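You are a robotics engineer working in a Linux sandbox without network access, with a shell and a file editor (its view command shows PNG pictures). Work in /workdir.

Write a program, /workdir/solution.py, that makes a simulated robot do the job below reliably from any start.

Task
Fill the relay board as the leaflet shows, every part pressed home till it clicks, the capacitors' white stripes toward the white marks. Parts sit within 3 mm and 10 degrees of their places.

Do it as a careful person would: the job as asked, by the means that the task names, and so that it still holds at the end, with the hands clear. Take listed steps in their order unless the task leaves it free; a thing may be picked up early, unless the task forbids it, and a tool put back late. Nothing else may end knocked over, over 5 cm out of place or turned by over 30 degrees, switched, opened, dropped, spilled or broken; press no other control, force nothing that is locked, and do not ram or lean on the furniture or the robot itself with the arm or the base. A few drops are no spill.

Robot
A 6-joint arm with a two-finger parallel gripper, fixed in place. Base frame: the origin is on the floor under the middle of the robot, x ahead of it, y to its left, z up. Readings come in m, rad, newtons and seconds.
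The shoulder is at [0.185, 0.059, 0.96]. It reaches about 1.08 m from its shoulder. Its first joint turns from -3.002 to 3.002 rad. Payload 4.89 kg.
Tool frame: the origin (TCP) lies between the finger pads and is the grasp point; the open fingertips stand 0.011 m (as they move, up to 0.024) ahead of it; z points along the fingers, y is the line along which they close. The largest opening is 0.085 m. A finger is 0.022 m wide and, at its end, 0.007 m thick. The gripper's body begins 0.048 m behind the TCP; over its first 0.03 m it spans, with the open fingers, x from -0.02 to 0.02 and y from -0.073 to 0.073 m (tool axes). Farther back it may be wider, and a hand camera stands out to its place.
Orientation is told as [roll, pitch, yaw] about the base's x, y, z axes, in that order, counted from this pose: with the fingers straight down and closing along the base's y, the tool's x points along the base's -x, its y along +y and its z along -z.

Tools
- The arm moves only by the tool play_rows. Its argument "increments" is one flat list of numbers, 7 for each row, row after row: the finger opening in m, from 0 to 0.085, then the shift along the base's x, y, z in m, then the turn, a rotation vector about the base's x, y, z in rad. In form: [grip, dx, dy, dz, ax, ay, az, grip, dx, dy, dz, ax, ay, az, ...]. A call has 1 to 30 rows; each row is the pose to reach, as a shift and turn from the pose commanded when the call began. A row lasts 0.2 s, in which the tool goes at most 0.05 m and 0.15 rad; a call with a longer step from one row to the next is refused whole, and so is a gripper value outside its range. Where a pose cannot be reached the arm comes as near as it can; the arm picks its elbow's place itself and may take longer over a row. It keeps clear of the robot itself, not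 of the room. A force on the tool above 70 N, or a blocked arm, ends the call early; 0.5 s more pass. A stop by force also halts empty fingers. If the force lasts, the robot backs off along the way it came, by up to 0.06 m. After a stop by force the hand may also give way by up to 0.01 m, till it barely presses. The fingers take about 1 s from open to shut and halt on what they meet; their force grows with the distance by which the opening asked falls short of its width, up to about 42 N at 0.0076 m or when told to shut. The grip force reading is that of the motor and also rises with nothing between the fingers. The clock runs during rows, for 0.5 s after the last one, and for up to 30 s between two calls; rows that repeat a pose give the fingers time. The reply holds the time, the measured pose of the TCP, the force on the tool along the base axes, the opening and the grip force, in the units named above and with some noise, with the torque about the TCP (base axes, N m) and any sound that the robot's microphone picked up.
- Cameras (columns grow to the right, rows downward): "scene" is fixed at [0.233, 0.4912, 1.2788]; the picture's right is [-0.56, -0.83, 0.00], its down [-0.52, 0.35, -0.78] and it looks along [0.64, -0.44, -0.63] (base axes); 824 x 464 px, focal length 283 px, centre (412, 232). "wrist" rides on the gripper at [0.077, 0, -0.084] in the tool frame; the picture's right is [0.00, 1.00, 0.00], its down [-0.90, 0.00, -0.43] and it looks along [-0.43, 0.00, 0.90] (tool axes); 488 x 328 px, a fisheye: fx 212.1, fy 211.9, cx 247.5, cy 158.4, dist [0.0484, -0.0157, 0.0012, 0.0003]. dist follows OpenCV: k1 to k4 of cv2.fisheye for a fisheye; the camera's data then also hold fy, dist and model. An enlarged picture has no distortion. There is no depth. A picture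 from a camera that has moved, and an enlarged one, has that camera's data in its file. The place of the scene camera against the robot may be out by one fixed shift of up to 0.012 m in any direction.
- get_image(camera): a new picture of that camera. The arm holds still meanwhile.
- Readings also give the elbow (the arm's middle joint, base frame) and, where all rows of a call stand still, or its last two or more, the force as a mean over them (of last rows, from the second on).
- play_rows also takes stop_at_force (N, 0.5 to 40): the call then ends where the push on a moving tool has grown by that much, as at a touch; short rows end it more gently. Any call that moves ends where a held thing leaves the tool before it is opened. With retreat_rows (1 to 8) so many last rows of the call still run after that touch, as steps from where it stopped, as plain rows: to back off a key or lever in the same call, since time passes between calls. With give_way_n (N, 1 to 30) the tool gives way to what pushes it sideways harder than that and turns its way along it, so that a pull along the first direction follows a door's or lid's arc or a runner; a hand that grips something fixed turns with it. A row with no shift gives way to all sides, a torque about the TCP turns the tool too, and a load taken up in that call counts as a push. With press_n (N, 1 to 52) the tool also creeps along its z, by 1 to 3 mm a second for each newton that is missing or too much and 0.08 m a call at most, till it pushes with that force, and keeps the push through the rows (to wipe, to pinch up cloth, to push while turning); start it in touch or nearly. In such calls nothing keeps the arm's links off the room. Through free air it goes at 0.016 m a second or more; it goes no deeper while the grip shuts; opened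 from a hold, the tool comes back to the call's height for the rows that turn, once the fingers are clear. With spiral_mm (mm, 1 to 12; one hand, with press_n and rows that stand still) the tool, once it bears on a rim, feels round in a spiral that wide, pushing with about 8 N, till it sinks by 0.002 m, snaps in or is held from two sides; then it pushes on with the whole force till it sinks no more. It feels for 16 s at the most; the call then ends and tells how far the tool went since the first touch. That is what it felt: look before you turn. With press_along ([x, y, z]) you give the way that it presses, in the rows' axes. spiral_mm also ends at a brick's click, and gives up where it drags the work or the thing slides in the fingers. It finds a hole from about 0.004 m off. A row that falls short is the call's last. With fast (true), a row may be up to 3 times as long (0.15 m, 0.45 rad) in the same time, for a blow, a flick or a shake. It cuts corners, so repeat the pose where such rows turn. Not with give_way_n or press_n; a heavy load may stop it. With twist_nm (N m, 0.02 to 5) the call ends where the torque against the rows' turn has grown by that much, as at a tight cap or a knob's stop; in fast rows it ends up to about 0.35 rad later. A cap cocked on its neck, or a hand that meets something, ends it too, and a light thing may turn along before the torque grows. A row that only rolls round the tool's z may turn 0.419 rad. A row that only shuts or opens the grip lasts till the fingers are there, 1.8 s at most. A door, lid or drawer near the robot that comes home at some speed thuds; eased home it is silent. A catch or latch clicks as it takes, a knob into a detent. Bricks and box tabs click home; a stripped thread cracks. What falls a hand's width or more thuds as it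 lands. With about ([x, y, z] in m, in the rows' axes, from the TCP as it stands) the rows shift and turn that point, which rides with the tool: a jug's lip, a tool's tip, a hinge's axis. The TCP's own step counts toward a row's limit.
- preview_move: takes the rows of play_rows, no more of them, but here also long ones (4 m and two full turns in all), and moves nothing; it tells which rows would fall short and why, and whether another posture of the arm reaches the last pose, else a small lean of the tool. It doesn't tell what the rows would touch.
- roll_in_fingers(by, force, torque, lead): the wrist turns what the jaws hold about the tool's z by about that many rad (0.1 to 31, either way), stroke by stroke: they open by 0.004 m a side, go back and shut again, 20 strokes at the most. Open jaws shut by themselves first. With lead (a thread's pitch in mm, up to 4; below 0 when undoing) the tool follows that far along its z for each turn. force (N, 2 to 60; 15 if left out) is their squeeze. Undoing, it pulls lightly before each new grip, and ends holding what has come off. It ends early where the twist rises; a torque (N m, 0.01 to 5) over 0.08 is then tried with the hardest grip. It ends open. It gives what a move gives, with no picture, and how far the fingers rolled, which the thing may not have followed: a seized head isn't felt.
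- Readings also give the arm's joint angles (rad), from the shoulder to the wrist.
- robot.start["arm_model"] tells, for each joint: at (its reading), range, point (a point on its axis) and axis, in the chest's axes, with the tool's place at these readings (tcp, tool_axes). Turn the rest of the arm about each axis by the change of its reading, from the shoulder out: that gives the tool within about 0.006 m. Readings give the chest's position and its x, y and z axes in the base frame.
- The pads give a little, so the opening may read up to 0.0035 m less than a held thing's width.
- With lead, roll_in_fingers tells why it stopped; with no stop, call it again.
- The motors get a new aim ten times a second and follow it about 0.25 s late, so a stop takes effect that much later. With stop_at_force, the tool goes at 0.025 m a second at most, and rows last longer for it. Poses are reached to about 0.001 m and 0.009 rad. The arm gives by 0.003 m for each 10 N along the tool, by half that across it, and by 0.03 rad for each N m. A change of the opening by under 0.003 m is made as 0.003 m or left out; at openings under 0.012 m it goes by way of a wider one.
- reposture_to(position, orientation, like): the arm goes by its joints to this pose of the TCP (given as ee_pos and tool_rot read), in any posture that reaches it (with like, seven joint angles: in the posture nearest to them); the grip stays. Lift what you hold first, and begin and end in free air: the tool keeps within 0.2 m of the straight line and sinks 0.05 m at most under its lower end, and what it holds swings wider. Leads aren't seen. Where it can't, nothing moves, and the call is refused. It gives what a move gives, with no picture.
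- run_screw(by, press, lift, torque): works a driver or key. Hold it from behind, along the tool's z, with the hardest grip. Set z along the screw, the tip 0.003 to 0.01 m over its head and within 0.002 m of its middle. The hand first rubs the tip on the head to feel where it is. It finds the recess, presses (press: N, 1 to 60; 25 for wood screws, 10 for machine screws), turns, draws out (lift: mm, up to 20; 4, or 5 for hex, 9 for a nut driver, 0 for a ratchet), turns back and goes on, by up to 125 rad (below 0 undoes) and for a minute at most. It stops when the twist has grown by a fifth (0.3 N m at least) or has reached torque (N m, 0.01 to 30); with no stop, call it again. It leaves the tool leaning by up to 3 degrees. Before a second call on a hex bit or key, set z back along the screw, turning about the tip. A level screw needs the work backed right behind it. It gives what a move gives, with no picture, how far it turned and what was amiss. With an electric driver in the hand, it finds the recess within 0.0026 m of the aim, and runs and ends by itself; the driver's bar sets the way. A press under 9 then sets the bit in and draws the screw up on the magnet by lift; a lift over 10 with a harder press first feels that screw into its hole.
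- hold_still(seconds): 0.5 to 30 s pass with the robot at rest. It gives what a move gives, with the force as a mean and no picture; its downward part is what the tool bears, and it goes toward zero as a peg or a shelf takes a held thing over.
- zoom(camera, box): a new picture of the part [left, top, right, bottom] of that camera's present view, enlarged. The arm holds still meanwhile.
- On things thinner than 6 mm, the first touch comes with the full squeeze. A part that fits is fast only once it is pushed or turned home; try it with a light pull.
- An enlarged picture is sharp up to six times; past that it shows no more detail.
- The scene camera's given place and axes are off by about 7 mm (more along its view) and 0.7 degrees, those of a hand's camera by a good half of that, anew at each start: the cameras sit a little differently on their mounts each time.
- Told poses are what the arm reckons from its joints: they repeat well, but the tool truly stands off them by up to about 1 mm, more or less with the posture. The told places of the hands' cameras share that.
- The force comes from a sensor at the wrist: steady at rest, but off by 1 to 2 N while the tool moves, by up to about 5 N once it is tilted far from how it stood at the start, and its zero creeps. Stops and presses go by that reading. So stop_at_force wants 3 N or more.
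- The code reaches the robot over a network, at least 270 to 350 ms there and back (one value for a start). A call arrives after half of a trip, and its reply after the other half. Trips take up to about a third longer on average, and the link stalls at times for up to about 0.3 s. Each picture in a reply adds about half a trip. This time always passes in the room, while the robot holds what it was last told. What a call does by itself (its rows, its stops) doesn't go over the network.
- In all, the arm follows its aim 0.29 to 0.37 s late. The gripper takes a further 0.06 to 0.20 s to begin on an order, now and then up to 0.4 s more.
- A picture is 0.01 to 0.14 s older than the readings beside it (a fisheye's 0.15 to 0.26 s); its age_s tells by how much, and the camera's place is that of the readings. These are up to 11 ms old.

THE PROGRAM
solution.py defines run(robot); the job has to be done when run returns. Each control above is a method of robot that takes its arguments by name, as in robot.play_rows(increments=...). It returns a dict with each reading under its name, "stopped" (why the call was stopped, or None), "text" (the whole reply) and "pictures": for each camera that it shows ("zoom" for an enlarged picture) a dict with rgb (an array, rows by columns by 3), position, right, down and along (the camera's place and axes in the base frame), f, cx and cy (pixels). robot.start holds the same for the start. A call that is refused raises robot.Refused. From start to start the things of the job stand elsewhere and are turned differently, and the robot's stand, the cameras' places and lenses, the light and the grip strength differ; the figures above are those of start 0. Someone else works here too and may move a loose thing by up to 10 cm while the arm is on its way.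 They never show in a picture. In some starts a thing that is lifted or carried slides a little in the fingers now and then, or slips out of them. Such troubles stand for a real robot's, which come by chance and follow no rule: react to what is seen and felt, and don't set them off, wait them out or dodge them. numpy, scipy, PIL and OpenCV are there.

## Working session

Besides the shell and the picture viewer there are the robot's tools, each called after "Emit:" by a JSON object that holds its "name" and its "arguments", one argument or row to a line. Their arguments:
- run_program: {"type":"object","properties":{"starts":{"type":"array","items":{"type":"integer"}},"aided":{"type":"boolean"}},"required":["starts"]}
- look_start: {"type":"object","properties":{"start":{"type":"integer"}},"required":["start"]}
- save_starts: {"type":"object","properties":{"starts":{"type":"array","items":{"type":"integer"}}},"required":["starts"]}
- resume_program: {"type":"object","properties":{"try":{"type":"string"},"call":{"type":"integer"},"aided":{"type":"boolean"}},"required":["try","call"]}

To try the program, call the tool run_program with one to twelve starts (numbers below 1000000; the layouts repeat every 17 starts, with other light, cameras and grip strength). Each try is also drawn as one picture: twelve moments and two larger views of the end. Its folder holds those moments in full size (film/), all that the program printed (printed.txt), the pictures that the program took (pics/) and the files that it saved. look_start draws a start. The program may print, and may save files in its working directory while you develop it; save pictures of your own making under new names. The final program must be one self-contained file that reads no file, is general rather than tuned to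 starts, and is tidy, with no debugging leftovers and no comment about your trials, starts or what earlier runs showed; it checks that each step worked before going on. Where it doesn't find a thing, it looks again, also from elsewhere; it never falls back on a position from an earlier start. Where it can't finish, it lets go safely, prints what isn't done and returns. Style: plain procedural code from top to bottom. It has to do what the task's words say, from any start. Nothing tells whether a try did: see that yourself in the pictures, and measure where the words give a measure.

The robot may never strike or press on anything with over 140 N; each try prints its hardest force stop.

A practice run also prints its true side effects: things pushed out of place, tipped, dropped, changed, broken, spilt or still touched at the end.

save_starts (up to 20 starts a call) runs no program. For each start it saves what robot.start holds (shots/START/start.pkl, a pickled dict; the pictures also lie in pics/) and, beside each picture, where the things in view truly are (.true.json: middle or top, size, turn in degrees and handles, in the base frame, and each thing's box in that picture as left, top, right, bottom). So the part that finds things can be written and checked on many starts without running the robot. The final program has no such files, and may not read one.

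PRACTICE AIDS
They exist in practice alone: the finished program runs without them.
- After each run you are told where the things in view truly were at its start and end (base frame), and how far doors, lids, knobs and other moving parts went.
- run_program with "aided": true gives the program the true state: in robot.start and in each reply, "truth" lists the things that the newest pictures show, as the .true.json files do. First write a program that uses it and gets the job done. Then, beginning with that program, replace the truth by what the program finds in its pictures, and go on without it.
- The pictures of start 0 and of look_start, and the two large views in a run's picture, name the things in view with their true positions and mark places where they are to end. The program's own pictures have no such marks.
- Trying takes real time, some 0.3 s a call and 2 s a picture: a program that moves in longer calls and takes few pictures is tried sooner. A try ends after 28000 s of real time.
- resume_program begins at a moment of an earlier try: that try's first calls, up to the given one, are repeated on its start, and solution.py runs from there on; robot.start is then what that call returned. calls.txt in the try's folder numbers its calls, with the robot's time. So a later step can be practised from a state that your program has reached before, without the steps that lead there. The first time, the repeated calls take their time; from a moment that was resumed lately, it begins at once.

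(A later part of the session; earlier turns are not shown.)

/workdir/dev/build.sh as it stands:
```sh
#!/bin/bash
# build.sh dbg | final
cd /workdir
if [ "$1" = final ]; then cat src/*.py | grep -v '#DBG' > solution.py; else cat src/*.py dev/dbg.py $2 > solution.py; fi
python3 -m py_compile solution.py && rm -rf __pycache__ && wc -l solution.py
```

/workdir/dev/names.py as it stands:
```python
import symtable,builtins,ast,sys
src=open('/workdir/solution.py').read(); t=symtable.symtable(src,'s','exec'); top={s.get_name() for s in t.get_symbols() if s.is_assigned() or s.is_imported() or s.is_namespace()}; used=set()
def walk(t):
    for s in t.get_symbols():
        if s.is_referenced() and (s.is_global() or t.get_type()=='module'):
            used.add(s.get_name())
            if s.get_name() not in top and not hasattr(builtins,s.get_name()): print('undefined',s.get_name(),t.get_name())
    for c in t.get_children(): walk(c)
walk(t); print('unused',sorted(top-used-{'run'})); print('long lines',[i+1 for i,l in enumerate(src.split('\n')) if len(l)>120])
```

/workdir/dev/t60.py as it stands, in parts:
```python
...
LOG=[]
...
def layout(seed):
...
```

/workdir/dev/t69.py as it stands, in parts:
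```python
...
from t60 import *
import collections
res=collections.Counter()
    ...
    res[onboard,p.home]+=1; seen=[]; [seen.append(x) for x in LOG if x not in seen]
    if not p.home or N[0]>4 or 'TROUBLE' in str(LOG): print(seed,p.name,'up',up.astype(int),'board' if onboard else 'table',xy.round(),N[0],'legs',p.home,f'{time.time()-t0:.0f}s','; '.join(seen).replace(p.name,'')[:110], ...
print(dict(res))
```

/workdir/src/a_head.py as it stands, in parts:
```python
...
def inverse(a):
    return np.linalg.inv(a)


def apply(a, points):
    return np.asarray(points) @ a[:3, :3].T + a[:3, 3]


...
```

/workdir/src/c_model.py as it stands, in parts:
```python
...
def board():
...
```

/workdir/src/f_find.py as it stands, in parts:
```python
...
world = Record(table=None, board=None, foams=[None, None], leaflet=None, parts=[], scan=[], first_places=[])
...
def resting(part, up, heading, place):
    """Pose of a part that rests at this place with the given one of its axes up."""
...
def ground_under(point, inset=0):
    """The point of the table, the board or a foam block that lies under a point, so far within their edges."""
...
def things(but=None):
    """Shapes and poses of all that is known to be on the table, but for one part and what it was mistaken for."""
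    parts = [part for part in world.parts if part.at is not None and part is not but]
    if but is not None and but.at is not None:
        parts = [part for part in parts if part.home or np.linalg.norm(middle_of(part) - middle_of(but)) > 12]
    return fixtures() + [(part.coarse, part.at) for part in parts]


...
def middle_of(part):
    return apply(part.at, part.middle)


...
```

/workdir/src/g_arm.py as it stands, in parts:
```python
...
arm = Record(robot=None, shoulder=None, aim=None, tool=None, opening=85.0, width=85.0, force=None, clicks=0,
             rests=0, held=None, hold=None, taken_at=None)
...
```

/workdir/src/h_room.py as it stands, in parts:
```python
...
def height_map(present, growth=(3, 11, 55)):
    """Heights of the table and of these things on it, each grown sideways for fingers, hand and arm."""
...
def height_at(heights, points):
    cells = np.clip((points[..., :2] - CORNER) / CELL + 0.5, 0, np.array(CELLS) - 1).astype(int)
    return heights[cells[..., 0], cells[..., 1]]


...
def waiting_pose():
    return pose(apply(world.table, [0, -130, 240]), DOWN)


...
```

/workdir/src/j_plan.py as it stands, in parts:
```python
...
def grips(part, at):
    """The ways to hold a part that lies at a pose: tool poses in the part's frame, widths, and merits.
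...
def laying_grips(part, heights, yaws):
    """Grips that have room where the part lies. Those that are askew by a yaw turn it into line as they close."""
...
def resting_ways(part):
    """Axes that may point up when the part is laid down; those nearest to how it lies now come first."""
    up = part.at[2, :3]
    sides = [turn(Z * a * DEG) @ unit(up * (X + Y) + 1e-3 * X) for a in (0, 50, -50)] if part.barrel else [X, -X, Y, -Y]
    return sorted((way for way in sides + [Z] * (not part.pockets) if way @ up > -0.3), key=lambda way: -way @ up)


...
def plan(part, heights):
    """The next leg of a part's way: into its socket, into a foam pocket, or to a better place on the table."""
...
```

```bash
cd /workdir/dev; export OMP_NUM_THREADS=1 OPENBLAS_NUM_THREADS=1; sed 's/if not p.home or N\[0\]>4 or/if time.time()-t0>8 or not p.home or N[0]>4 or/' t69.py > t69b.py; (timeout 500 python3 t69b.py 108 162 > ../v/t69a.txt 2>&1 &) ; timeout 500 python3 t69b.py 162 216 > ../v/t69b.txt 2>&1; sleep 20; cat ../v/t69a.txt ../v/t69b.txt | cut -c1-220
```

```text
Traceback (most recent call last):
  File "/workdir/dev/t69b.py", line 2, in <module>
    from t60 import *
  File "/workdir/dev/t60.py", line 2, in <module>
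    from t4 import *
  File "/workdir/dev/t4.py", line 2, in <module>
    TR=pickle.load(open('dev/truth.pkl','rb')); BB=pickle.load(open('dev/boards.pkl','rb'))
                   ~~~~^^^^^^^^^^^^^^^^^^^^^^
FileNotFoundError: [Errno 2] No such file or directory: 'dev/truth.pkl'
Traceback (most recent call last):
  File "/workdir/dev/t69b.py", line 2, in <module>
    from t60 import *
  File "/workdir/dev/t60.py", line 2, in <module>
    from t4 import *
  File "/workdir/dev/t4.py", line 2, in <module>
    TR=pickle.load(open('dev/truth.pkl','rb')); BB=pickle.load(open('dev/boards.pkl','rb'))
                   ~~~~^^^^^^^^^^^^^^^^^^^^^^
FileNotFoundError: [Errno 2] No such file or directory: 'dev/truth.pkl'
```

```bash
cd /workdir; export OMP_NUM_THREADS=1 OPENBLAS_NUM_THREADS=1; (timeout 500 python3 dev/t69b.py 108 162 > v/t69a.txt 2>&1 &) ; timeout 500 python3 dev/t69b.py 162 216 > v/t69b.txt 2>&1; sleep 20; cat v/t69a.txt v/t69b.txt | cut -c1-220
```

```text
112 yellow fuse up [ 0  0 -1] table [227.  88.] 2 legs True 9s 
136 capacitor up [ 0  0 -1] board [ 61. -29.] 2 legs True 20s 
168 red fuse up [ 0  0 -1] board [ 28. -27.] 2 legs True 12s 
172 capacitor up [ 0  0 -1] board [110.  37.] 2 legs True 48s 
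/workdir/src/l_main.py:20: RuntimeWarning: invalid value encountered in arccos
  note("LEG", part.name, leg.kind, np.arccos(-leg.grip[2, 2]) / DEG, leg.grip[2, 0] < -0.1, float(leg.opening))  #DBG
174 timer up [ 0  0 -1] board [22. 31.] 3 legs True 22s push:
185 green fuse up [ 0  0 -1] table [-234.  119.] 2 legs True 14s 
190 capacitor up [ 0  0 -1] table [-275.  147.] 2 legs True 13s 
203 green fuse up [ 0  0 -1] board [-42. -74.] 3 legs True 18s 
205 blue fuse up [ 0  0 -1] board [114.  38.] 2 legs True 9s 
212 white knob up [ 0  0 -1] board [-92.  41.] 0 legs False 94s TROUBLE  there is no room for a grip
{(1, True): 35, (0, True): 18, (1, False): 1}
```

```bash
cd /workdir; export OMP_NUM_THREADS=1 OPENBLAS_NUM_THREADS=1; sed -i 's/time.time()-t0>8 or/True or/' dev/t69b.py; (timeout 200 python3 dev/t69b.py 137 150 > v/t69a.txt 2>&1 &) ; timeout 200 python3 dev/t69b.py 150 162 > v/t69b.txt 2>&1; sleep 5; cat v/t69a.txt v/t69b.txt | cut -c1-220
```

```text
137 capacitor up [-1  0  0] board [ 84. -45.] 1 legs True 1s 
138 timer up [-1  0  0] board [98. 17.] 2 legs True 3s 
139 red knob up [ 0 -1  0] board [ 46. -88.] 1 legs True 2s 
140 white knob up [-1  0  0] board [33. 37.] 2 legs True 13s 
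141 2-way plug up [1 0 0] board [-78. -45.] 2 legs True 3s 
142 3-way plug up [-1  0  0] board [114. -28.] 2 legs True 3s 
143 4-way plug up [1 0 0] board [ 66. -33.] 2 legs True 4s 
144 orange relay up [ 0 -1  0] table [136. 133.] 1 legs True 2s 
145 blue relay up [0 1 0] table [-149. -133.] 1 legs True 1s 
146 blue relay up [0 1 0] table [ 267. -111.] 2 legs True 4s 
147 orange relay up [0 1 0] table [ -66. -134.] 1 legs True 1s 
148 yellow fuse up [ 0  0 -1] table [326. -62.] 2 legs True 5s 
149 green fuse up [ 0  0 -1] table [202. 113.] 2 legs True 10s 
{(1, True): 7, (0, True): 6}
150 red fuse up [ 0 -1  0] table [223. -66.] 1 legs True 1s 
151 blue fuse up [ 0  0 -1] table [-266. -138.] 2 legs True 7s 
152 fuse cover up [ 0 -1  0] table [-308. -131.] 2 legs True 3s 
153 heat sink up [ 0 -1  0] table [-78. 134.] 2 legs True 3s 
154 capacitor up [-1  0  0] table [ 269. -136.] 1 legs True 1s 
155 capacitor up [0 1 0] table [-276. -107.] 1 legs True 1s 
156 timer up [ 0 -1  0] table [-327. -130.] 1 legs True 1s 
```

```bash
cd /workdir; cat src/j_plan.py src/l_main.py | grep -v '#DBG'
```

```text
# ---------------------------------------------------------------- choosing a grip

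def pad_face(part, across):
    """For fingers that close along this axis: the part's width, its middle, and the points that a pad may cover."""
    low, high = part.low.copy(), part.high.copy()
    if abs(across[2]) > 0.5:
        lowest = part.form.lows[:, 2] == part.form.low[2]
        low = np.r_[np.minimum(part.form.lows[lowest].min(0)[:2], -3), part.form.low[2]]
        high[:2] = -low[:2]
        first, second = X * high[0], Y * high[1]
    else:
        side = np.cross(across, Z)
        first, second = side * (4 if part.barrel else abs(side) @ high), Z * (high[2] - low[2]) / 2
    width = 2 * high[0] if part.barrel and abs(across[2]) < 0.5 else abs(across) @ (high - low)
    a, b = np.meshgrid(*(span(-1, 1, 2 / np.linalg.norm(v)) for v in (first, second)))
    return width, (low + high) / 2, a.reshape(-1, 1) * first + b.reshape(-1, 1) * second


def grips(part, at):
    """The ways to hold a part that lies at a pose: tool poses in the part's frame, widths, and merits.

    Grips like those that have failed at this place are left out.
    """
    up, tools, widths, merits = at[2, :3], [np.zeros((0, 4, 4))], [[]], [[]]
    for across in [*(turn(Z * a * DEG) @ X for a in range(0, 360, 15 if part.barrel else 90)), Z, -Z]:
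        width, middle, face = pad_face(part, across)
        if abs(across @ up) > 0.55 or width > 70:
            continue
        top = Z if abs(across[2]) < 0.5 else unit(up * (X + Y))
        for lean in range(-180, 180, 15 if up[2] > 0.9 or top is not Z else 5):
            ahead = -turn(across * lean * DEG) @ top
            if ahead @ up > -0.5:
                continue
            side = np.cross(across, ahead)
            x, z = face @ side, face @ ahead
            shift, depth = (a.ravel() for a in np.meshgrid(np.arange(-9, 10, 3), np.arange(5, 31, 1.5) + z.min()))
            covered = (abs(x - shift[:, None]) < 11) & (z < depth[:, None])
            count = covered.sum(1)
            off_centre = np.linalg.norm((covered @ face)[:, :2], axis=1) / (count + 1)
            good = (count >= 9) & (depth < z.max() + 4)
            poses = np.tile(pose(middle, np.array([side, across, ahead]).T), (good.sum(), 1, 1))
            poses[:, :3, 3] += np.outer(shift, side)[good] + np.outer(depth - fingertip(width), ahead)[good]
            tools.append(poses)
            widths.append(np.full(good.sum(), width))
            merits.append((np.sqrt(np.minimum(count / 60, 1)) - 0.015 * off_centre - 0.004 * abs(shift)
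                           - 0.002 * (depth - z.min()) - 0.6 * abs(across @ up) - 0.3 * abs(across[2]))[good])
    choices = Record(tools=np.vstack(tools), widths=np.concatenate(widths), merits=np.concatenate(merits))
    return chosen(choices, untried(part, at @ choices.tools))


def untried(part, tools):
    """Which of these tool poses are unlike those that have been tried on the part in vain."""
    fresh = np.ones(len(tools), bool)
    for tried in part.tried:
        apart = np.linalg.norm(tools[:, :3, 3] - tried[:3, 3], axis=1) > 30
        fresh &= apart | ((tools * tried)[:, :3, :3].sum((1, 2)) < 1 + 2 * np.cos(28 * DEG))
    return fresh


def chosen(choices, index):
    return Record(**{name: values[index] for name, values in vars(choices).items()})


def fit_for_setting(choices):
    """Those grips with which a part can be set into a socket; best where the camera then sees it well."""
    lean = np.arccos(np.clip(-choices.tools[:, 2, 2], -1, 1)) / DEG
    camera_low = choices.tools[:, 2, 0] < -0.1
    cost = np.where(lean < 25, 0.02 * lean, 0.5 + 0.012 * abs(lean - 52) * ~camera_low) + 0.4 * camera_low
    return chosen(Record(tools=choices.tools, widths=choices.widths, merits=choices.merits - cost),
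                  (lean < 56) & (abs(choices.tools[:, 2, 1]) < 0.1))


def fit_for_laying(choices, at):
    """The same grips, best where the hand stands upright."""
    return Record(tools=choices.tools, widths=choices.widths,
                  merits=choices.merits - 0.8 * (choices.tools[:, :3, 2] @ at[2, :3] + 1))


def way_up(tools):
    """The steepest direction in which open fingers can leave what is between them."""
    across = tools[..., :3, 1]
    return unit(Z - across * across[..., 2:])


def can_grip(tools, widths, spare, heights):
    """Whether the hand can come down to these poses with its fingers so much wider, and close them there."""
    free = has_room(tools, widths + spare, heights)
    free[free] = has_room(tools[free], widths[free], heights)
    raised = tools[free]
    raised[:, :3, 3] += 25 * way_up(raised)
    free[free] = has_room(raised, widths[free] + spare, heights)
    return free


def batches(choices):
    """The grips in lots, the best first."""
    order = np.argsort(-choices.merits)
    return (chosen(choices, order[i:i + 250]) for i in range(0, len(order), 250))


def best_leg(kind, choices, at, goals, heights):
    """The best grip that has room both where the part lies and at one of the goals; None if none has."""
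    for spare in (12, 6):
        for batch in batches(choices):
            batch = chosen(batch, can_grip(at @ batch.tools, batch.widths, spare, heights))
            merits = np.array([np.where(can_grip(goal @ batch.tools, batch.widths, 7, heights), batch.merits
                                        - 0.02 * abs(posture(goal @ batch.tools)[0][:, 3]), -np.inf) for goal in goals])
            if np.isfinite(merits).any():
                goal, best = np.unravel_index(merits.argmax(), merits.shape)
                return Record(kind=kind, grip=batch.tools[best], opening=min(batch.widths[best] + spare, 85),
                              goal=goals[goal])
    return None


def socket_goals(part):
    return [world.board @ part.socket @ way for way in part.ways if way[2, 2] > 0]


def pocket_goals(part):
    """The part's poses in the free pockets of the foam blocks."""
    goals = [world.foams[side] @ pose([x, y, 18], turn(Z * a)) for side, x, y in part.pockets for a in (0, np.pi)]
    return [goal for goal in goals if all(np.linalg.norm(middle_of(p) - goal[:3, 3]) > 45
                                          for p in loose_parts() if p is not part)]


def free_places(near, heights):
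    """Free places on the table, clear of its front edge and of the leaflet; the handiest first."""
    places = grid(world.table, np.arange(-440, 441, 20), np.arange(-160, 141, 20), 0).reshape(-1, 3)
    places = places[above(heights[2], places[:, None]) > -1]
    cost = np.linalg.norm(places - near, axis=1) + 0.3 * np.linalg.norm(places - world.board[:3, 3], axis=1)
    result = []
    for place in places[np.argsort(cost)]:
        if all(np.linalg.norm(place - known) > 35 for known in result):
            result.append(place)
    return result


def onward_grip(part, up, goals, heights):
    """The best grip with which a part that rests on the table with this axis up can be set into one of the goals."""
    level = resting(part, up, 0, 0 * Z)
    choices = fit_for_setting(grips(part, level))
    clear = carried(level @ choices.tools, HAND_POINTS[0])[..., 2].min(1) > 7
    for finger in finger_poses(level @ choices.tools, choices.widths):
        clear &= carried(finger, FINGER_POINTS[0])[..., 2].min(1) > 1.5
    for batch in batches(chosen(choices, clear)):
        good = np.any([can_grip(goal @ batch.tools, batch.widths, 7, heights) for goal in goals], 0)
        if good.any():
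            return chosen(batch, good.argmax())
    return None


def laying_grips(part, heights, yaws):
    """Grips that have room where the part lies. Those that are askew by a yaw turn it into line as they close."""
    for yaw in yaws:
        at = pose(middle_of(part), turn(Z * yaw * DEG)) @ pose(-middle_of(part)) @ part.at
        for batch in batches(fit_for_laying(grips(part, at), at)):
            batch = chosen(batch, has_room(at @ batch.tools, batch.widths, heights))
            if yaw and len(batch.tools):
                x, y, z = carried(inverse(at @ batch.tools) @ part.at, part.skin).T
                batch.widths = 2 * (abs(y) * (abs(x) < 13) * (z < fingertip(batch.widths) + 2)).max(0) + 2
                batch = chosen(batch, batch.widths < 76)
            batch = chosen(batch, can_grip(at @ batch.tools, batch.widths, 6, heights))
            if len(batch.tools):
                yield at, batch


def laying_leg(part, up, onward, places, heights, yaws):
    """A leg that lays the part on one of the places with this axis up, turned so that the onward grip has room."""
    spots = []
    for place in places[:25]:
        rests = np.array([resting(part, up, heading * DEG, place) for heading in range(0, 360, 15)])
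        good = np.ones(len(rests), bool) if onward is None else can_grip(
            rests @ onward.tools, np.full(len(rests), onward.widths), 16, heights)
        good &= np.roll(good, 1) & np.roll(good, -1)
        spots += [rests[good][::1 + good.sum() // 8]] if good.any() else []
        if len(spots) == 4:
            break
    for at, batch in laying_grips(part, heights, yaws):
        batch = chosen(batch, batch.tools[:, :3, 2] @ up < -0.55)
        for rests in spots if len(batch.tools) else []:
            leg = best_leg("table", batch, at, rests, heights)
            if leg:
                leg.grip = inverse(part.at) @ at @ leg.grip
                return leg
    return None


def resting_ways(part):
    """Axes that may point up when the part is laid down; those nearest to how it lies now come first."""
    up = part.at[2, :3]
    sides = [turn(Z * a * DEG) @ unit(up * (X + Y) + 1e-3 * X) for a in (0, 50, -50)] if part.barrel else [X, -X, Y, -Y]
    return sorted((way for way in sides + [Z] * (not part.pockets) if way @ up > -0.3), key=lambda way: -way @ up)


def tips_down():
    """Tool poses, leaning and spun every way, and openings with which a fingertip rests on the origin."""
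    angles = [(heading, lean, spin) for lean in (0, 15, 30, 38, 44, 50, 56) for spin in range(0, 360, 15)
              for heading in range(0, 360, 5 if lean > 15 else 30 if lean else 360)]
    axes, tools, widths = Rotation.from_euler("ZYZ", angles, degrees=True).as_matrix() @ DOWN, [], []
    for opening, first, last in ((0, -7.5, 7.5), (85, 42.5, 50), (85, -50, -42.5)):
        poses = np.tile(pose(), (len(axes), 1, 1))
        poses[:, :3, :3] = axes
        tips = carried(poses, corners([-11, first, fingertip(opening)], [11, last, fingertip(opening)]))
        lowest = tips[..., 2:] < tips[..., 2:].min(1, keepdims=True) + 4
        poses[:, :3, 3] = -(tips * lowest).sum(1) / lowest.sum(1) * (X + Y) - tips.min(1) * Z
        tools.append(poses[abs(axes[:, 2, 1] + 0.15 * np.sign(first)) < (0.16 if opening else 2)])
        widths += [opening] * len(tools[-1])
    return Record(tools=np.vstack(tools), widths=np.array(widths))


def pusher(part, hands, shifts, heights, with_part):
    """The squarest of these hands that fits close behind a part and can follow it by the shifts, as a leg."""
    ahead, points = unit(shifts[0]), apply(part.at, part.skin)
    square = abs(np.cross(ahead, Z) @ hands.tools[:, :3, :2]).max(1)
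    order = np.argsort(2 * np.arccos(square.clip(0, 1)) + np.arccos(-hands.tools[:, 2, 2].clip(-1, 1)))
    hands = chosen(hands, order[np.unique(np.geomspace(1, len(order), 400).astype(int)) - 1])
    tail = middle_of(part) + ahead * ((points - middle_of(part)) @ ahead).min()
    for tail[2] in np.arange(points[:, 2].min() + 2.5, points[:, 2].max() - 5, 5):
        for gap in (5, 10, 15, 22, 30, 40):
            free = Record(tools=pose(tail - gap * ahead) @ hands.tools, widths=hands.widths)
            free = chosen(free, untried(part, free.tools) & has_room(free.tools, free.widths, with_part, 0, 0.05))
            free = chosen(free, has_room(pose(45 * Z) @ free.tools, free.widths, with_part, 9, 0.05))
            for shift in shifts[::2]:
                free = chosen(free, has_room(pose(shift) @ free.tools, free.widths, heights, 0, 0.05))
            if len(free.tools):
                return Record(kind="push", grip=inverse(part.at) @ free.tools[0], opening=free.widths[0],
                              goal=shifted(part.at, shifts[-3] + (gap - 5) * ahead))
    return None


def pushing_leg(part, heights, anyhow=False):
    """A leg that pushes the part to where it can be gripped, or, if anyhow, to where the hand has more room."""
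    choices, with_part, hands = grips(part, part.at), height_map(things()), tips_down()
    choices = chosen(choices, np.random.default_rng(0).permutation(len(choices.tools))[:400])
    core, over = apply(part.at, 0.6 * part.skin + 0.4 * part.middle), middle_of(part) + 4 * Z
    lots = np.array_split(np.arange(len(hands.tools)), 20)
    near = np.concatenate([has_room(pose(over) @ hands.tools[i], hands.widths[i], heights, 0, 0.05) for i in lots])

    def room(shift):
        return has_room(pose(over + shift + 8 * Z) @ hands.tools[::11], hands.widths[::11], heights).sum()

    for far in (35, 70, 110, 150) if near.any() else ():
        for end in sorted((far * slanted(a * DEG, np.pi / 2) for a in range(0, 360, 15)), key=room, reverse=True):
            shifts = np.outer(np.arange(5, far + 11, 5), unit(end))
            if above(heights[0], core + shifts[:, None]).min() < -3.5 or not on_table(over + shifts[-1], 40):
                continue
            good = [can_grip(shifted(part.at, shift) @ choices.tools, choices.widths, 12, heights)
                    for shift in shifts[[-1, -4]]]
            if np.all(good, 0).sum() > 5 or anyhow and room(end) > room(0):
                leg = pusher(part, chosen(hands, near), shifts, heights, with_part)
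                if leg:
                    return leg
    return None


def plan(part, heights):
    """The next leg of a part's way: into its socket, into a foam pocket, or to a better place on the table."""
    setting, places, options = fit_for_setting(grips(part, part.at)), free_places(middle_of(part), heights), []
    for number, up in enumerate(resting_ways(part)):
        for kind, goals in (("socket", socket_goals(part)), ("pocket", pocket_goals(part))):
            leg = best_leg(kind, setting, part.at, goals, heights) if goals and number == 0 else None
            onward = onward_grip(part, up, goals, heights) if goals and not leg else None
            if onward:
                options.append((up, onward))
                leg = laying_leg(part, up, onward, places, heights, (0,))
            if leg:
                return leg
    yaws = 8, -8, 16, -16, 26, -26, 36, -36
    legs = (laying_leg(part, up, onward, places, heights, yaws) for up, onward in options[:2])
    return next(filter(None, legs), None) or pushing_leg(part, heights)


# ---------------------------------------------------------------- the job

def make_room(part):
    """Lay the nearest loose neighbour of a part somewhere else. Gives whether there was one."""
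    for other in sorted(loose_parts(), key=lambda other: distance(other.at, part.at)):
        if other is not part and distance(other.at, part.at) < 220 and examine(other):
            heights = height_map(things(but=other))
            places = [p for p in free_places(middle_of(other), heights) if np.linalg.norm(p - middle_of(part)) > 260]
            leg = laying_leg(other, resting_ways(other)[0], None, places, heights, (0, 8, -8))
            if leg:
                pick_up(other, leg, heights)
                put_down(leg.goal @ inverse(arm.hold))
                return True
    return False


def take_leg(part, leg, heights):
    """Move a part by one leg of its way. The same isn't tried again until the part has been carried somewhere."""
    part.tried.append(part.at @ leg.grip)
    if leg.kind == "push":
        push(part, leg)
        return
    pick_up(part, leg, heights)
    if leg.kind == "table":
        put_down(leg.goal @ inverse(arm.hold))
    else:
        set_in(part, leg)
    part.tried = []


def fit_part(part):
    """Take a part from where it lies to its socket, by as many legs as that needs."""
    leg = None
    for _ in range(7):
        part.guesses = []
        if not (leg and leg.kind == "pocket") and (part.at is None or not examine(part)):
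            search(part)
        heights = height_map(things(but=part))
        leg = plan(part, heights)
        if leg is None and part.tried:
            part.tried = []
            leg = plan(part, heights)
        if leg is None and make_room(part):
            continue
        leg = leg or pushing_leg(part, heights, anyhow=True)
        if leg is None:
            raise Trouble("there is no room for a grip")
        take_leg(part, leg, heights)
        if part.home:
            return
    raise Trouble("no way to its socket was found")


def put_back():
    """Lay what is still in the fingers where it came from, or else on what lies under the hand."""
    for from_afar in (False, True):
        with suppress(Trouble):
            if arm.held and from_afar:
                withdraw()
            if arm.held:
                put_down(arm.taken_at)
    with suppress(Trouble):
        if arm.held:
            for _ in range(3):
                if feel(shifted(arm.aim, -100 * Z), 4):
                    break
            let_go(arm.width + 8)


def try_part(part):
    """One go at a part. It leaves the fingers empty and the hand in free air."""
    try:
        fit_part(part)
    except (Trouble, ValueError) as trouble:
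        part.trouble = str(trouble)
        put_back()
        withdraw()


def is_due(part):
    """Whether a part is still to be fitted. The cover waits for all the fuses."""
    waits = part.name == "fuse cover" and not all(p.home for p in world.parts if p.name.endswith("fuse"))
    return not part.home and not waits


def do_step(parts, passes):
    """Fit these parts, with a new look over the table before each further pass."""
    for number in range(passes):
        if number and any(map(is_due, parts)):
            look_again()
        for part in parts:
            for _ in range(3):
                if is_due(part):
                    try_part(part)


def run(robot):
    arm.robot = robot
    take(robot.start)
    arm.aim, arm.shoulder = arm.tool, 1000 * np.array(robot.start["chest position"]) + 60 * X
    world.parts = leaflet_parts()
    try:
        find_board()
        find_loose_things(world.scan)
        world.first_places = [(part.coarse, part.at) for part in loose_parts()]
        for step in sorted({part.step for part in world.parts}):
            do_step([part for part in world.parts if part.step == step], 3)
        do_step(world.parts, 2)
        withdraw()
    except Trouble as trouble:
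        print(f"Stopped: {trouble}.")
    for part in world.parts:
        if not part.home:
            print(f"Not done: the {part.name} isn't in its socket ({part.trouble}).")
```

```bash
cd /workdir; export OMP_NUM_THREADS=1 OPENBLAS_NUM_THREADS=1; cat dev/t60.py; sed 's/^import collections/import collections,faulthandler; faulthandler.dump_traceback_later(25,repeat=True)/' dev/t69b.py > dev/t69c.py; timeout 85 python3 dev/t69c.py 157 158 2>&1 | cut -c1-160 | head -60
```

```text
# the whole control loop on made-up layouts, with an ideal robot and ideal sight
from t4 import *
import traceback
LOG=[]
def note(*a,**k):
    if a[0]=='halfway' and a[1:]!=(9,0): LOG.append(f'hw{a[1]}/{a[2]}<'+[f.name for f in traceback.extract_stack()][-5 if traceback.extract_stack()[-3].name=='<genexpr>' else -4])
    if a[0] in('TROUBLE','LOOK AGAIN','reposture'): LOG.append(' '.join(map(str,a[:4])).strip())
    if a[0]=='LEG' and a[2] in('push','aside'): LOG.append(f'{a[2]}:{a[1]}')
    if a[0]=='LEG': N[0]+=1
_tb=traceback; _D=Record(joints=None); N=[0]
BOARDS=[pickle.load(open(f'dev/world{s}.pkl','rb')) for s in range(17)]
cameras.mount=pickle.load(open('runs/023_start2008/log.pkl','rb'))['state']['mount']
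class _R:
    Refused=KeyError; start={'joint angles':[]}
    def reposture_to(s,**k): return dict(ee_pos=waiting_pose()[:3,3]/1000,tool_rot=[0,0,0],gripper_width=arm.width/1000,wrist_force=[0,0,0])
arm.robot=_R()
G=run.__globals__
def play(poses,**o):
    arm.aim=arm.tool=poses[-1]
    if arm.opening>0: arm.width=arm.opening
    elif CUR: arm.width=pad_face(CUR[0],nearest_side(CUR[0],CUR[1].grip[:3,1]))[0]
    else: arm.width=0
    arm.force=np.zeros(3); return None
CUR=[]
_pick=pick_up
def pick_up(part,leg,heights):
    CUR[:]=[part,leg]
    try: _pick(part,leg,heights)
    finally: pass
_push=push
def push(part,leg):
    CUR[:]=[]; _push(part,leg); part.at=leg.goal
_down=put_down
def put_down(tool):
    p=arm.held; _down(tool); p.at=levelled(p,shifted(p.at,4*Z))
def picture(point,radius): return Record(camera=arm.tool@cameras.mount,tool=arm.tool,hand=[],point=point)
def press(part,goal):
    move(goal@inverse(arm.hold)); part.at,part.home=goal,True; return True
def search(part):
    part.at=part.guesses[-1][1] if part.guesses else None; LOG.append('FEWVIEWS '+part.name)
def look_again(): pass
G.update(note=note,_tb=_tb,_D=_D,play=play,pick_up=pick_up,push=push,put_down=put_down,picture=picture,press=press,search=search,look_again=look_again,
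  fit_closely=lambda p,v:(2,1,1),check_hold=lambda d:None,check_host=lambda f,at,g:at,refine=lambda f,at,*a,**k:at,edge_support=lambda *a,**k:(1,1))
def layout(seed):
    r=np.random.default_rng(seed); a,b=r.integers(17,size=2); c=r.integers(17)
    board,leaflet,foams,ats=BOARDS[a]; to=shifted(board,np.r_[BOARDS[b][0][0,3]-board[0,3],BOARDS[c][0][1,3]-board[1,3],0]); T=to@inverse(board)
    world.board=world.table=to; world.leaflet=T@leaflet; world.foams=[T@f for f in foams]; world.parts=leaflet_parts()
    for p,at in zip(world.parts,ats): p.at=T@at
    for p in world.parts:
        flat=angle(p.at,levelled(p,p.at))<3*DEG and ground_under(middle_of(p))[2]<to[2,3]+1
        H=height_map(things(but=p),(3,))[0]
        for k in range(12 if flat else 0):
            m=middle_of(p); at=pose(m+np.r_[r.normal(0,25,2),0],turn(Z*r.uniform(0,6.3)))@pose(-m)@p.at
            far=np.hypot(*(apply(at,p.middle)[:2]-[60,0]))
            if height_at(H,apply(at,p.skin)).max()<to[2,3]+1 and on_table(apply(at,p.middle),35) and (far<1040 and far>380): p.at=at; break
    return a
if __name__=='__main__':
  for seed in range(int(sys.argv[1]),int(sys.argv[2])):
    a=layout(seed); LOG.clear(); N[0]=0; t0=time.process_time(); first=[middle_of(p) for p in world.parts]
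    arm.aim=arm.tool=waiting_pose(); arm.held=None; arm.opening=arm.width=85.
    try:
        for step in sorted({p.step for p in world.parts}): do_step([p for p in world.parts if p.step==step],1)
        do_step(world.parts,1)
    except Exception: LOG.append(traceback.format_exc()[-400:])
    left=[f'{p.name}@{m[:2].round()}r{np.hypot(m[0]-60,m[1]):.0f}' for p,m in zip(world.parts,first) if not p.home]
    seen=[]; [seen.append(x) for x in LOG if x not in seen]
    print(seed,f'w{a}',world.board[:2,3].round(-1),f'{N[0]} legs {time.process_time()-t0:.0f}s','; '.join(seen)[:330],'LEFT' if left else '',*left,flush=True)
Timeout (0:00:25)!
Thread 0x00007f4dd18c5780 (most recent call first):
  File "/workdir/src/h_room.py", line 45 in has_room
  File "/workdir/src/j_plan.py", line 91 in can_grip
  File "/workdir/src/j_plan.py", line 162 in laying_grips
  File "/workdir/src/j_plan.py", line 178 in laying_leg
  File "/workdir/src/j_plan.py", line 269 in <genexpr>
  File "/workdir/src/j_plan.py", line 270 in plan
  File "/workdir/src/l_main.py", line 41 in fit_part
  File "/workdir/src/l_main.py", line 75 in try_part
  File "/workdir/src/l_main.py", line 98 in do_step
  File "/workdir/dev/t69c.py", line 17 in <module>
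Timeout (0:00:25)!
Thread 0x00007f4dd18c5780 (most recent call first):
  File "/workdir/src/h_room.py", line 22 in height_at
  File "/workdir/src/h_room.py", line 28 in above
  File "/workdir/src/h_room.py", line 41 in has_room
  File "/workdir/src/j_plan.py", line 157 in laying_grips
  File "/workdir/src/j_plan.py", line 178 in laying_leg
  File "/workdir/src/j_plan.py", line 269 in <genexpr>
  File "/workdir/src/j_plan.py", line 270 in plan
  File "/workdir/src/l_main.py", line 41 in fit_part
  File "/workdir/src/l_main.py", line 75 in try_part
  File "/workdir/src/l_main.py", line 98 in do_step
  File "/workdir/dev/t69c.py", line 17 in <module>
Timeout (0:00:25)!
Thread 0x00007f4dd18c5780 (most recent call first):
  File "/workdir/src/h_room.py", line 23 in height_at
  File "/workdir/src/h_room.py", line 28 in above
  File "/workdir/src/h_room.py", line 46 in has_room
  File "/workdir/src/j_plan.py", line 87 in can_grip
  File "/workdir/src/j_plan.py", line 162 in laying_grips
  File "/workdir/src/j_plan.py", line 178 in laying_leg
  File "/workdir/src/j_plan.py", line 265 in plan
  File "/workdir/src/l_main.py", line 41 in fit_part
  File "/workdir/src/l_main.py", line 75 in try_part
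  File "/workdir/src/l_main.py", line 98 in do_step
  File "/workdir/dev/t69c.py", line 17 in <module>
```

```bash
cd /workdir; export OMP_NUM_THREADS=1 OPENBLAS_NUM_THREADS=1; cat > dev/t70.py <<'E'
from t60 import *
def setup(seed):
    layout(1000+seed); r=np.random.default_rng(seed); k=seed%18; p=world.parts[k]
    for q in world.parts[:k]: q.at,q.home=world.board@q.socket,True
    H=height_map(things(but=p),(3,))[0]; onboard=seed//18%2
    for _ in range(3000):
        up=[Z,-Z,X,-X,Y,-Y][r.integers(6)]
        if p.pockets and up is Z: continue
        xy=r.uniform([-135,-90],[135,90]) if onboard else r.uniform([-330,-160],[330,150])
        g=ground_under(apply(world.board,[*xy,0])); at=resting(p,up,r.uniform(0,6.3),g)
        if (g[2]>world.board[2,3]+5)==onboard and abs(height_at(H,apply(at,p.skin))-g[2]).max()<1: break
    p.at=at; LOG.clear(); N[0]=0; arm.aim=arm.tool=waiting_pose(); arm.held=None; arm.opening=arm.width=85.
    return p,up,xy
if __name__=='__main__':
  for seed in map(int,sys.argv[1:]):
    p,up,xy=setup(seed); print(seed,p.name,up,xy.round(),middle_of(p).round(),p.low,p.high, 'foams',[apply(inverse(world.board),f[:3,3]).round() for f in world.foams])
    heights=height_map(things(but=p)); t0=time.time(); print(len(grips(p,p.at).tools),'grips', [len(b.tools) for a,b in laying_grips(p,heights,(0,))])
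    print([w.round(2) for w in resting_ways(p)])
    leg=plan(p,heights); print(leg and leg.kind, time.time()-t0)
E
timeout 300 python3 dev/t70.py 157 212; cat src/c_model.py | head -120
```

```text
157 red knob [-0. -0. -1.] [304. 106.] [ 856. -373.  749.] [-10.25 -10.25   0.  ] [10.25 10.25 17.5 ] foams [array([-290.,   10.,    1.]), array([314.,  25.,   1.])]
40054 grips [4, 8, 4, 7, 12, 13, 4, 5, 3, 8, 18, 7, 15, 6, 4, 2, 7, 17, 10, 16, 2, 11, 2, 13, 2, 5, 7, 3, 14, 19, 1, 8, 12, 22, 3, 7, 9, 7, 15, 14, 3, 22, 9, 13, 7, 30, 2, 2, 10, 28, 22, 8, 8, 13, 13, 10, 9, 14, 27, 18, 2, 2, 14, 6, 12, 12, 14, 2, 15, 2, 2, 8, 16, 22, 20, 17, 14, 19, 3, 25, 21, 22, 3, 16, 15, 17, 25, 21, 4, 2, 4, 1, 13, 11, 10, 1, 13, 13, 2, 14, 22, 4, 4, 2, 4, 13, 1, 2, 6, 4, 8, 2, 4, 2, 1, 6, 1, 2, 2, 6, 1, 2, 1]
[array([1., 0., 0.]), array([0.64, 0.77, 0.  ]), array([ 0.64, -0.77,  0.  ])]
push 37.38948607444763
212 white knob [-0. -0. -1.] [-92.  41.] [791. 174. 765.] [-10.25 -10.25   0.  ] [10.25 10.25 17.5 ] foams [array([-290.,   10.,    1.]), array([290.,  10.,   0.])]
40266 grips []
[array([1., 0., 0.]), array([0.64, 0.77, 0.  ]), array([ 0.64, -0.77,  0.  ])]
None 22.585339307785034
# ---------------------------------------------------------------- the things of the job
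# A part's frame lies in the middle of its body's underside, with the axes that it has when seated.
# The board's frame lies on the table under its middle: x to the right, y to the back.

def relay(colour):
    pins = [block("metal", side * x, y, -8, 4.9, 1.6, 8) for side in (-1, 1) for x, y in ((6.8, 8), (4.25, -8))]
    return [block(colour, 0, 0, 4, 21.3, 27.7, 30.8, 1), block("black", 0, 0, 0, 22, 27.9, 5.1, 0.5), *pins,
            block("white", 0, -9.2, 34.8, 10, 3.6, 0)]


def fuse(colour):
    return [block(colour, 0, 0, 0, 9, 29, 20.9, 0.9), *(block("metal", 0, y, -12, 1.4, 8.2, 12) for y in (-8, 8))]


def timer(colour):
    return [block(colour, 0, 0, 0, 50, 15.9, 37.9, 1.2), block("metal", -8.7, 0, -8, 23.3, 1.6, 8),
            block("metal", 14.4, 0, -8, 11.3, 1.6, 8), block("red", 18.4, 0, 37.9, 8.3, 11.2, 0)]


def capacitor(colour):
    return [barrel(colour, 0, 0, 0, 25.1, 40.1, 1.9), barrel("metal", 0, 0, 40.1, 19.1, 0),
            block("white", 0, -11.1, 1.3, 10.1, 1, 36.8), block("white", 0, -10.5, 40.2, 9.4, 3.1, 0),
            *(block("metal", x, 0, -6, 2.1, 2.1, 6) for x in (-5, 5))]


def plug(colour, ways):
    width = 7.62 * ways + 1.8
    holes = [block("black", 7.62 * (i - ways / 2 + 0.5), y, 4.9, 4.4, 0, 6) for i in range(ways) for y in (-7.6, 7.6)]
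    return [block(colour, 0, 0, 0, width, 15.2, 18.9, 0.9), block("metal", 0, 0, -7.5, width - 3.7, 7, 7.5), *holes]


def heat_sink(colour):
    fins = [block(colour, x, 0, 0, 2, 25, 30) for x in (-9.9, -3.3, 3.3, 9.9)]
    return [*fins, block(colour, 0, 0, 0, 19.8, 10.6, 30), *(block("black", 0, 0, z, 15.7, 5.7, 0) for z in (0, 30))]


def knob(colour):
    return [barrel(colour, 0, 0, 0, 20.5, 17.5, 0.4)]


def cover(colour):
    return [block(colour, 0, 0, 0, 95.1, 40.9, 37.3, 1.5)]


def board():
    top = 16.6
    solids = [block("board", 0, 0, top - 1.6, 289.1, 199.2, 1.6), block("metal", 0, 0, 0, 308.9, 219, 4.9),
              block("black", -78, 0, top, 96, 42.1, 2.2), block("grey", -78, 0, top + 2.2, 88.3, 34.4, 10.5),
              block("grey", 98, 68, top, 54.4, 14.5, 8.8), block("black", 89.3, 68, top + 8.8, 24.6, 2.3, 0),
              block("black", 112.4, 68, top + 8.8, 12.8, 2.3, 0),
              block("black", 117, 0, top, 23.7, 13.6, 3.5), block("black", 117, 0, top + 3.5, 14.85, 4.85, 18.6)]
    for x in (-117, -71, -25, 21):
        solids.append(block("grey", x, 68, top, 27.5, 32.35, 8.8))
        solids += [block("black", x + side * dx, 68 + dy, top + 8.8, 6.5, 2.2, 0)
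                   for side in (-1, 1) for dx, dy in ((6.8, 8), (4.25, -8))]
    solids += [block("black", x, y, top + 12.7, 2.2, 9.7, 0) for x in FUSE_PLACES for y in (-8, 8)]
    for x in (12, 62):
        solids.append(block("grey", x, 0, top, 27.4, 27.4, 7.3))
        solids += [block("black", x + dx, 0, top + 7.3, 3.7, 3.7, 0) for dx in (-5, 5)]
    for x, width in ((-118, 20.35), (-68, 28), (-8, 35.65)):
        solids += [block("green", x, -66, top, width, 14.2, 8.8), block("black", x, -66, top + 8.8, width - 5, 9.3, 0)]
    for x in (58, 113):
        solids += [barrel("metal", x, -66, top, 21.6, 8.6), barrel("metal", x, -66, top + 8.6, 5.8, 15)]
    return solids


def foam(pockets):
    return [block("pink", 0, 0, 0, 196.3, 124.3, 18), *(block("black", x, y, 18, w, d, 0) for x, y, w, d in pockets)]


def new_part(name, step, solids, socket, pockets=(), rests=(X,), turns=1, depth=None, paint=()):
    """A part with its step in the leaflet, its socket (x, y, seat height) and its pockets (foam, x, y).

    rests are axes of the part that may point up where it lies, turns tells how many ways round it fits,
    and depth how far it goes in. Without pins, its two ends look alike.
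    """
    form, body = shape(solids, 1.2, paint), shape([s for s in solids if s.colour != "metal"], 99)
    ways = np.array([pose(body.middle, turn(Z * 2 * np.pi * i / turns) @ turn(X * np.pi * end)) @ pose(-body.middle)
                     for i in range(turns) for end in range(1 if pockets else 2)])
    return Record(name=name, step=step, colour=solids[0].colour, form=form, coarse=shape(solids, 3, paint),
                  low=body.low, high=body.high, middle=body.middle, barrel=solids[0].barrel, skin=surface(solids, 4),
                  socket=pose(socket), pockets=pockets, rests=list(rests), ways=ways, depth=depth or -form.low[2],
                  at=None, last_seen=None, home=False, guesses=[], tried=[], trouble="it wasn't tried")


def leaflet_parts():
    """The parts in the order of the leaflet's steps."""
    rolls = [turn(Z * a * DEG) @ -Y for a in (0, 120, 240)]
    stripe = [block("white", 0, -12.4, 1.3, 10.1, 2, 36.8)]
    parts = [new_part(f"{colour} relay", 2, relay(colour), (x, 68, 25.4), [(0, p, 36) for p in POCKET_PLACES])
             for colour, x in zip(("orange", "blue", "blue", "orange"), (-117, -71, -25, 21))]
    parts += [new_part(f"{colour} fuse", 3, fuse(colour), (x, 0, 29.3), [(0, p, -36) for p in POCKET_PLACES], turns=2)
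              for colour, x in zip(("yellow", "green", "red", "blue"), FUSE_PLACES)]
    parts.append(new_part("fuse cover", 4, cover("clear"), (-78, 0, 18.8), (), (Z,), 2, 31.4))
    parts.append(new_part("heat sink", 5, heat_sink("gold"), (117, 0, 20.1), (), (X, Y), 2, 18.6))
    parts += [new_part("capacitor", 5, capacitor("purple"), (x, 0, 23.9), [(1, -72.9, 36), (1, 72.9, 36)], rolls,
                       paint=stripe) for x in (12, 62)]
    parts.append(new_part("timer", 5, timer("cream"), (98, 68, 25.4), [(1, 0, 36)], (Y,)))
    parts += [new_part(f"{colour} knob", 6, knob(colour), (x, -66, 26), (), (Z,), 18, 14)
              for colour, x in (("red", 58), ("white", 113))]
    parts += [new_part(f"{ways}-way plug", 6, plug("green", ways), (x, -66, 25.4), [(1, p, -36)], (Y,), 2)
              for ways, x, p in ((2, -118, 72.9), (3, -68, -72.9), (4, -8, 0))]
    return parts


FUSE_PLACES, POCKET_PLACES = (-110.7, -88.9, -67.1, -45.3), (-72.9, -24.3, 24.3, 72.9)
BOARD, BOARD_SIZE = shape(board(), 3), (289.1, 199.2, 16.6)
WALL = shape([block("wall", 0, 495, 0, 1800, 200, 900)], 999)
CARTON = shape([block("paper", 480, 335, 0, 185, 120, 85)], 999)
LEAFLET = shape([block("paper", 0, 0, 0, 421, 1, 302)], 6)
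FOAMS = (shape(foam([(x, *rest) for x in POCKET_PLACES for rest in ((36, 19.3, 18.55), (-36, 2.4, 25))]), 2),
         shape(foam([(-72.9, 36, 12.9, 2.9), (0, 36, 40.9, 2.55), (72.9, 36, 12.9, 2.9),
                     (-72.9, -36, 21.6, 7.75), (0, -36, 29.3, 7.75), (72.9, -36, 14.1, 7.75)]), 2))
```

```bash
cd /workdir; dev/build.sh dbg; python3 dev/names.py
```

```text
2058 solution.py
unused []
long lines [1852, 2028, 2031, 2033, 2034, 2035, 2040, 2051, 2058]
```

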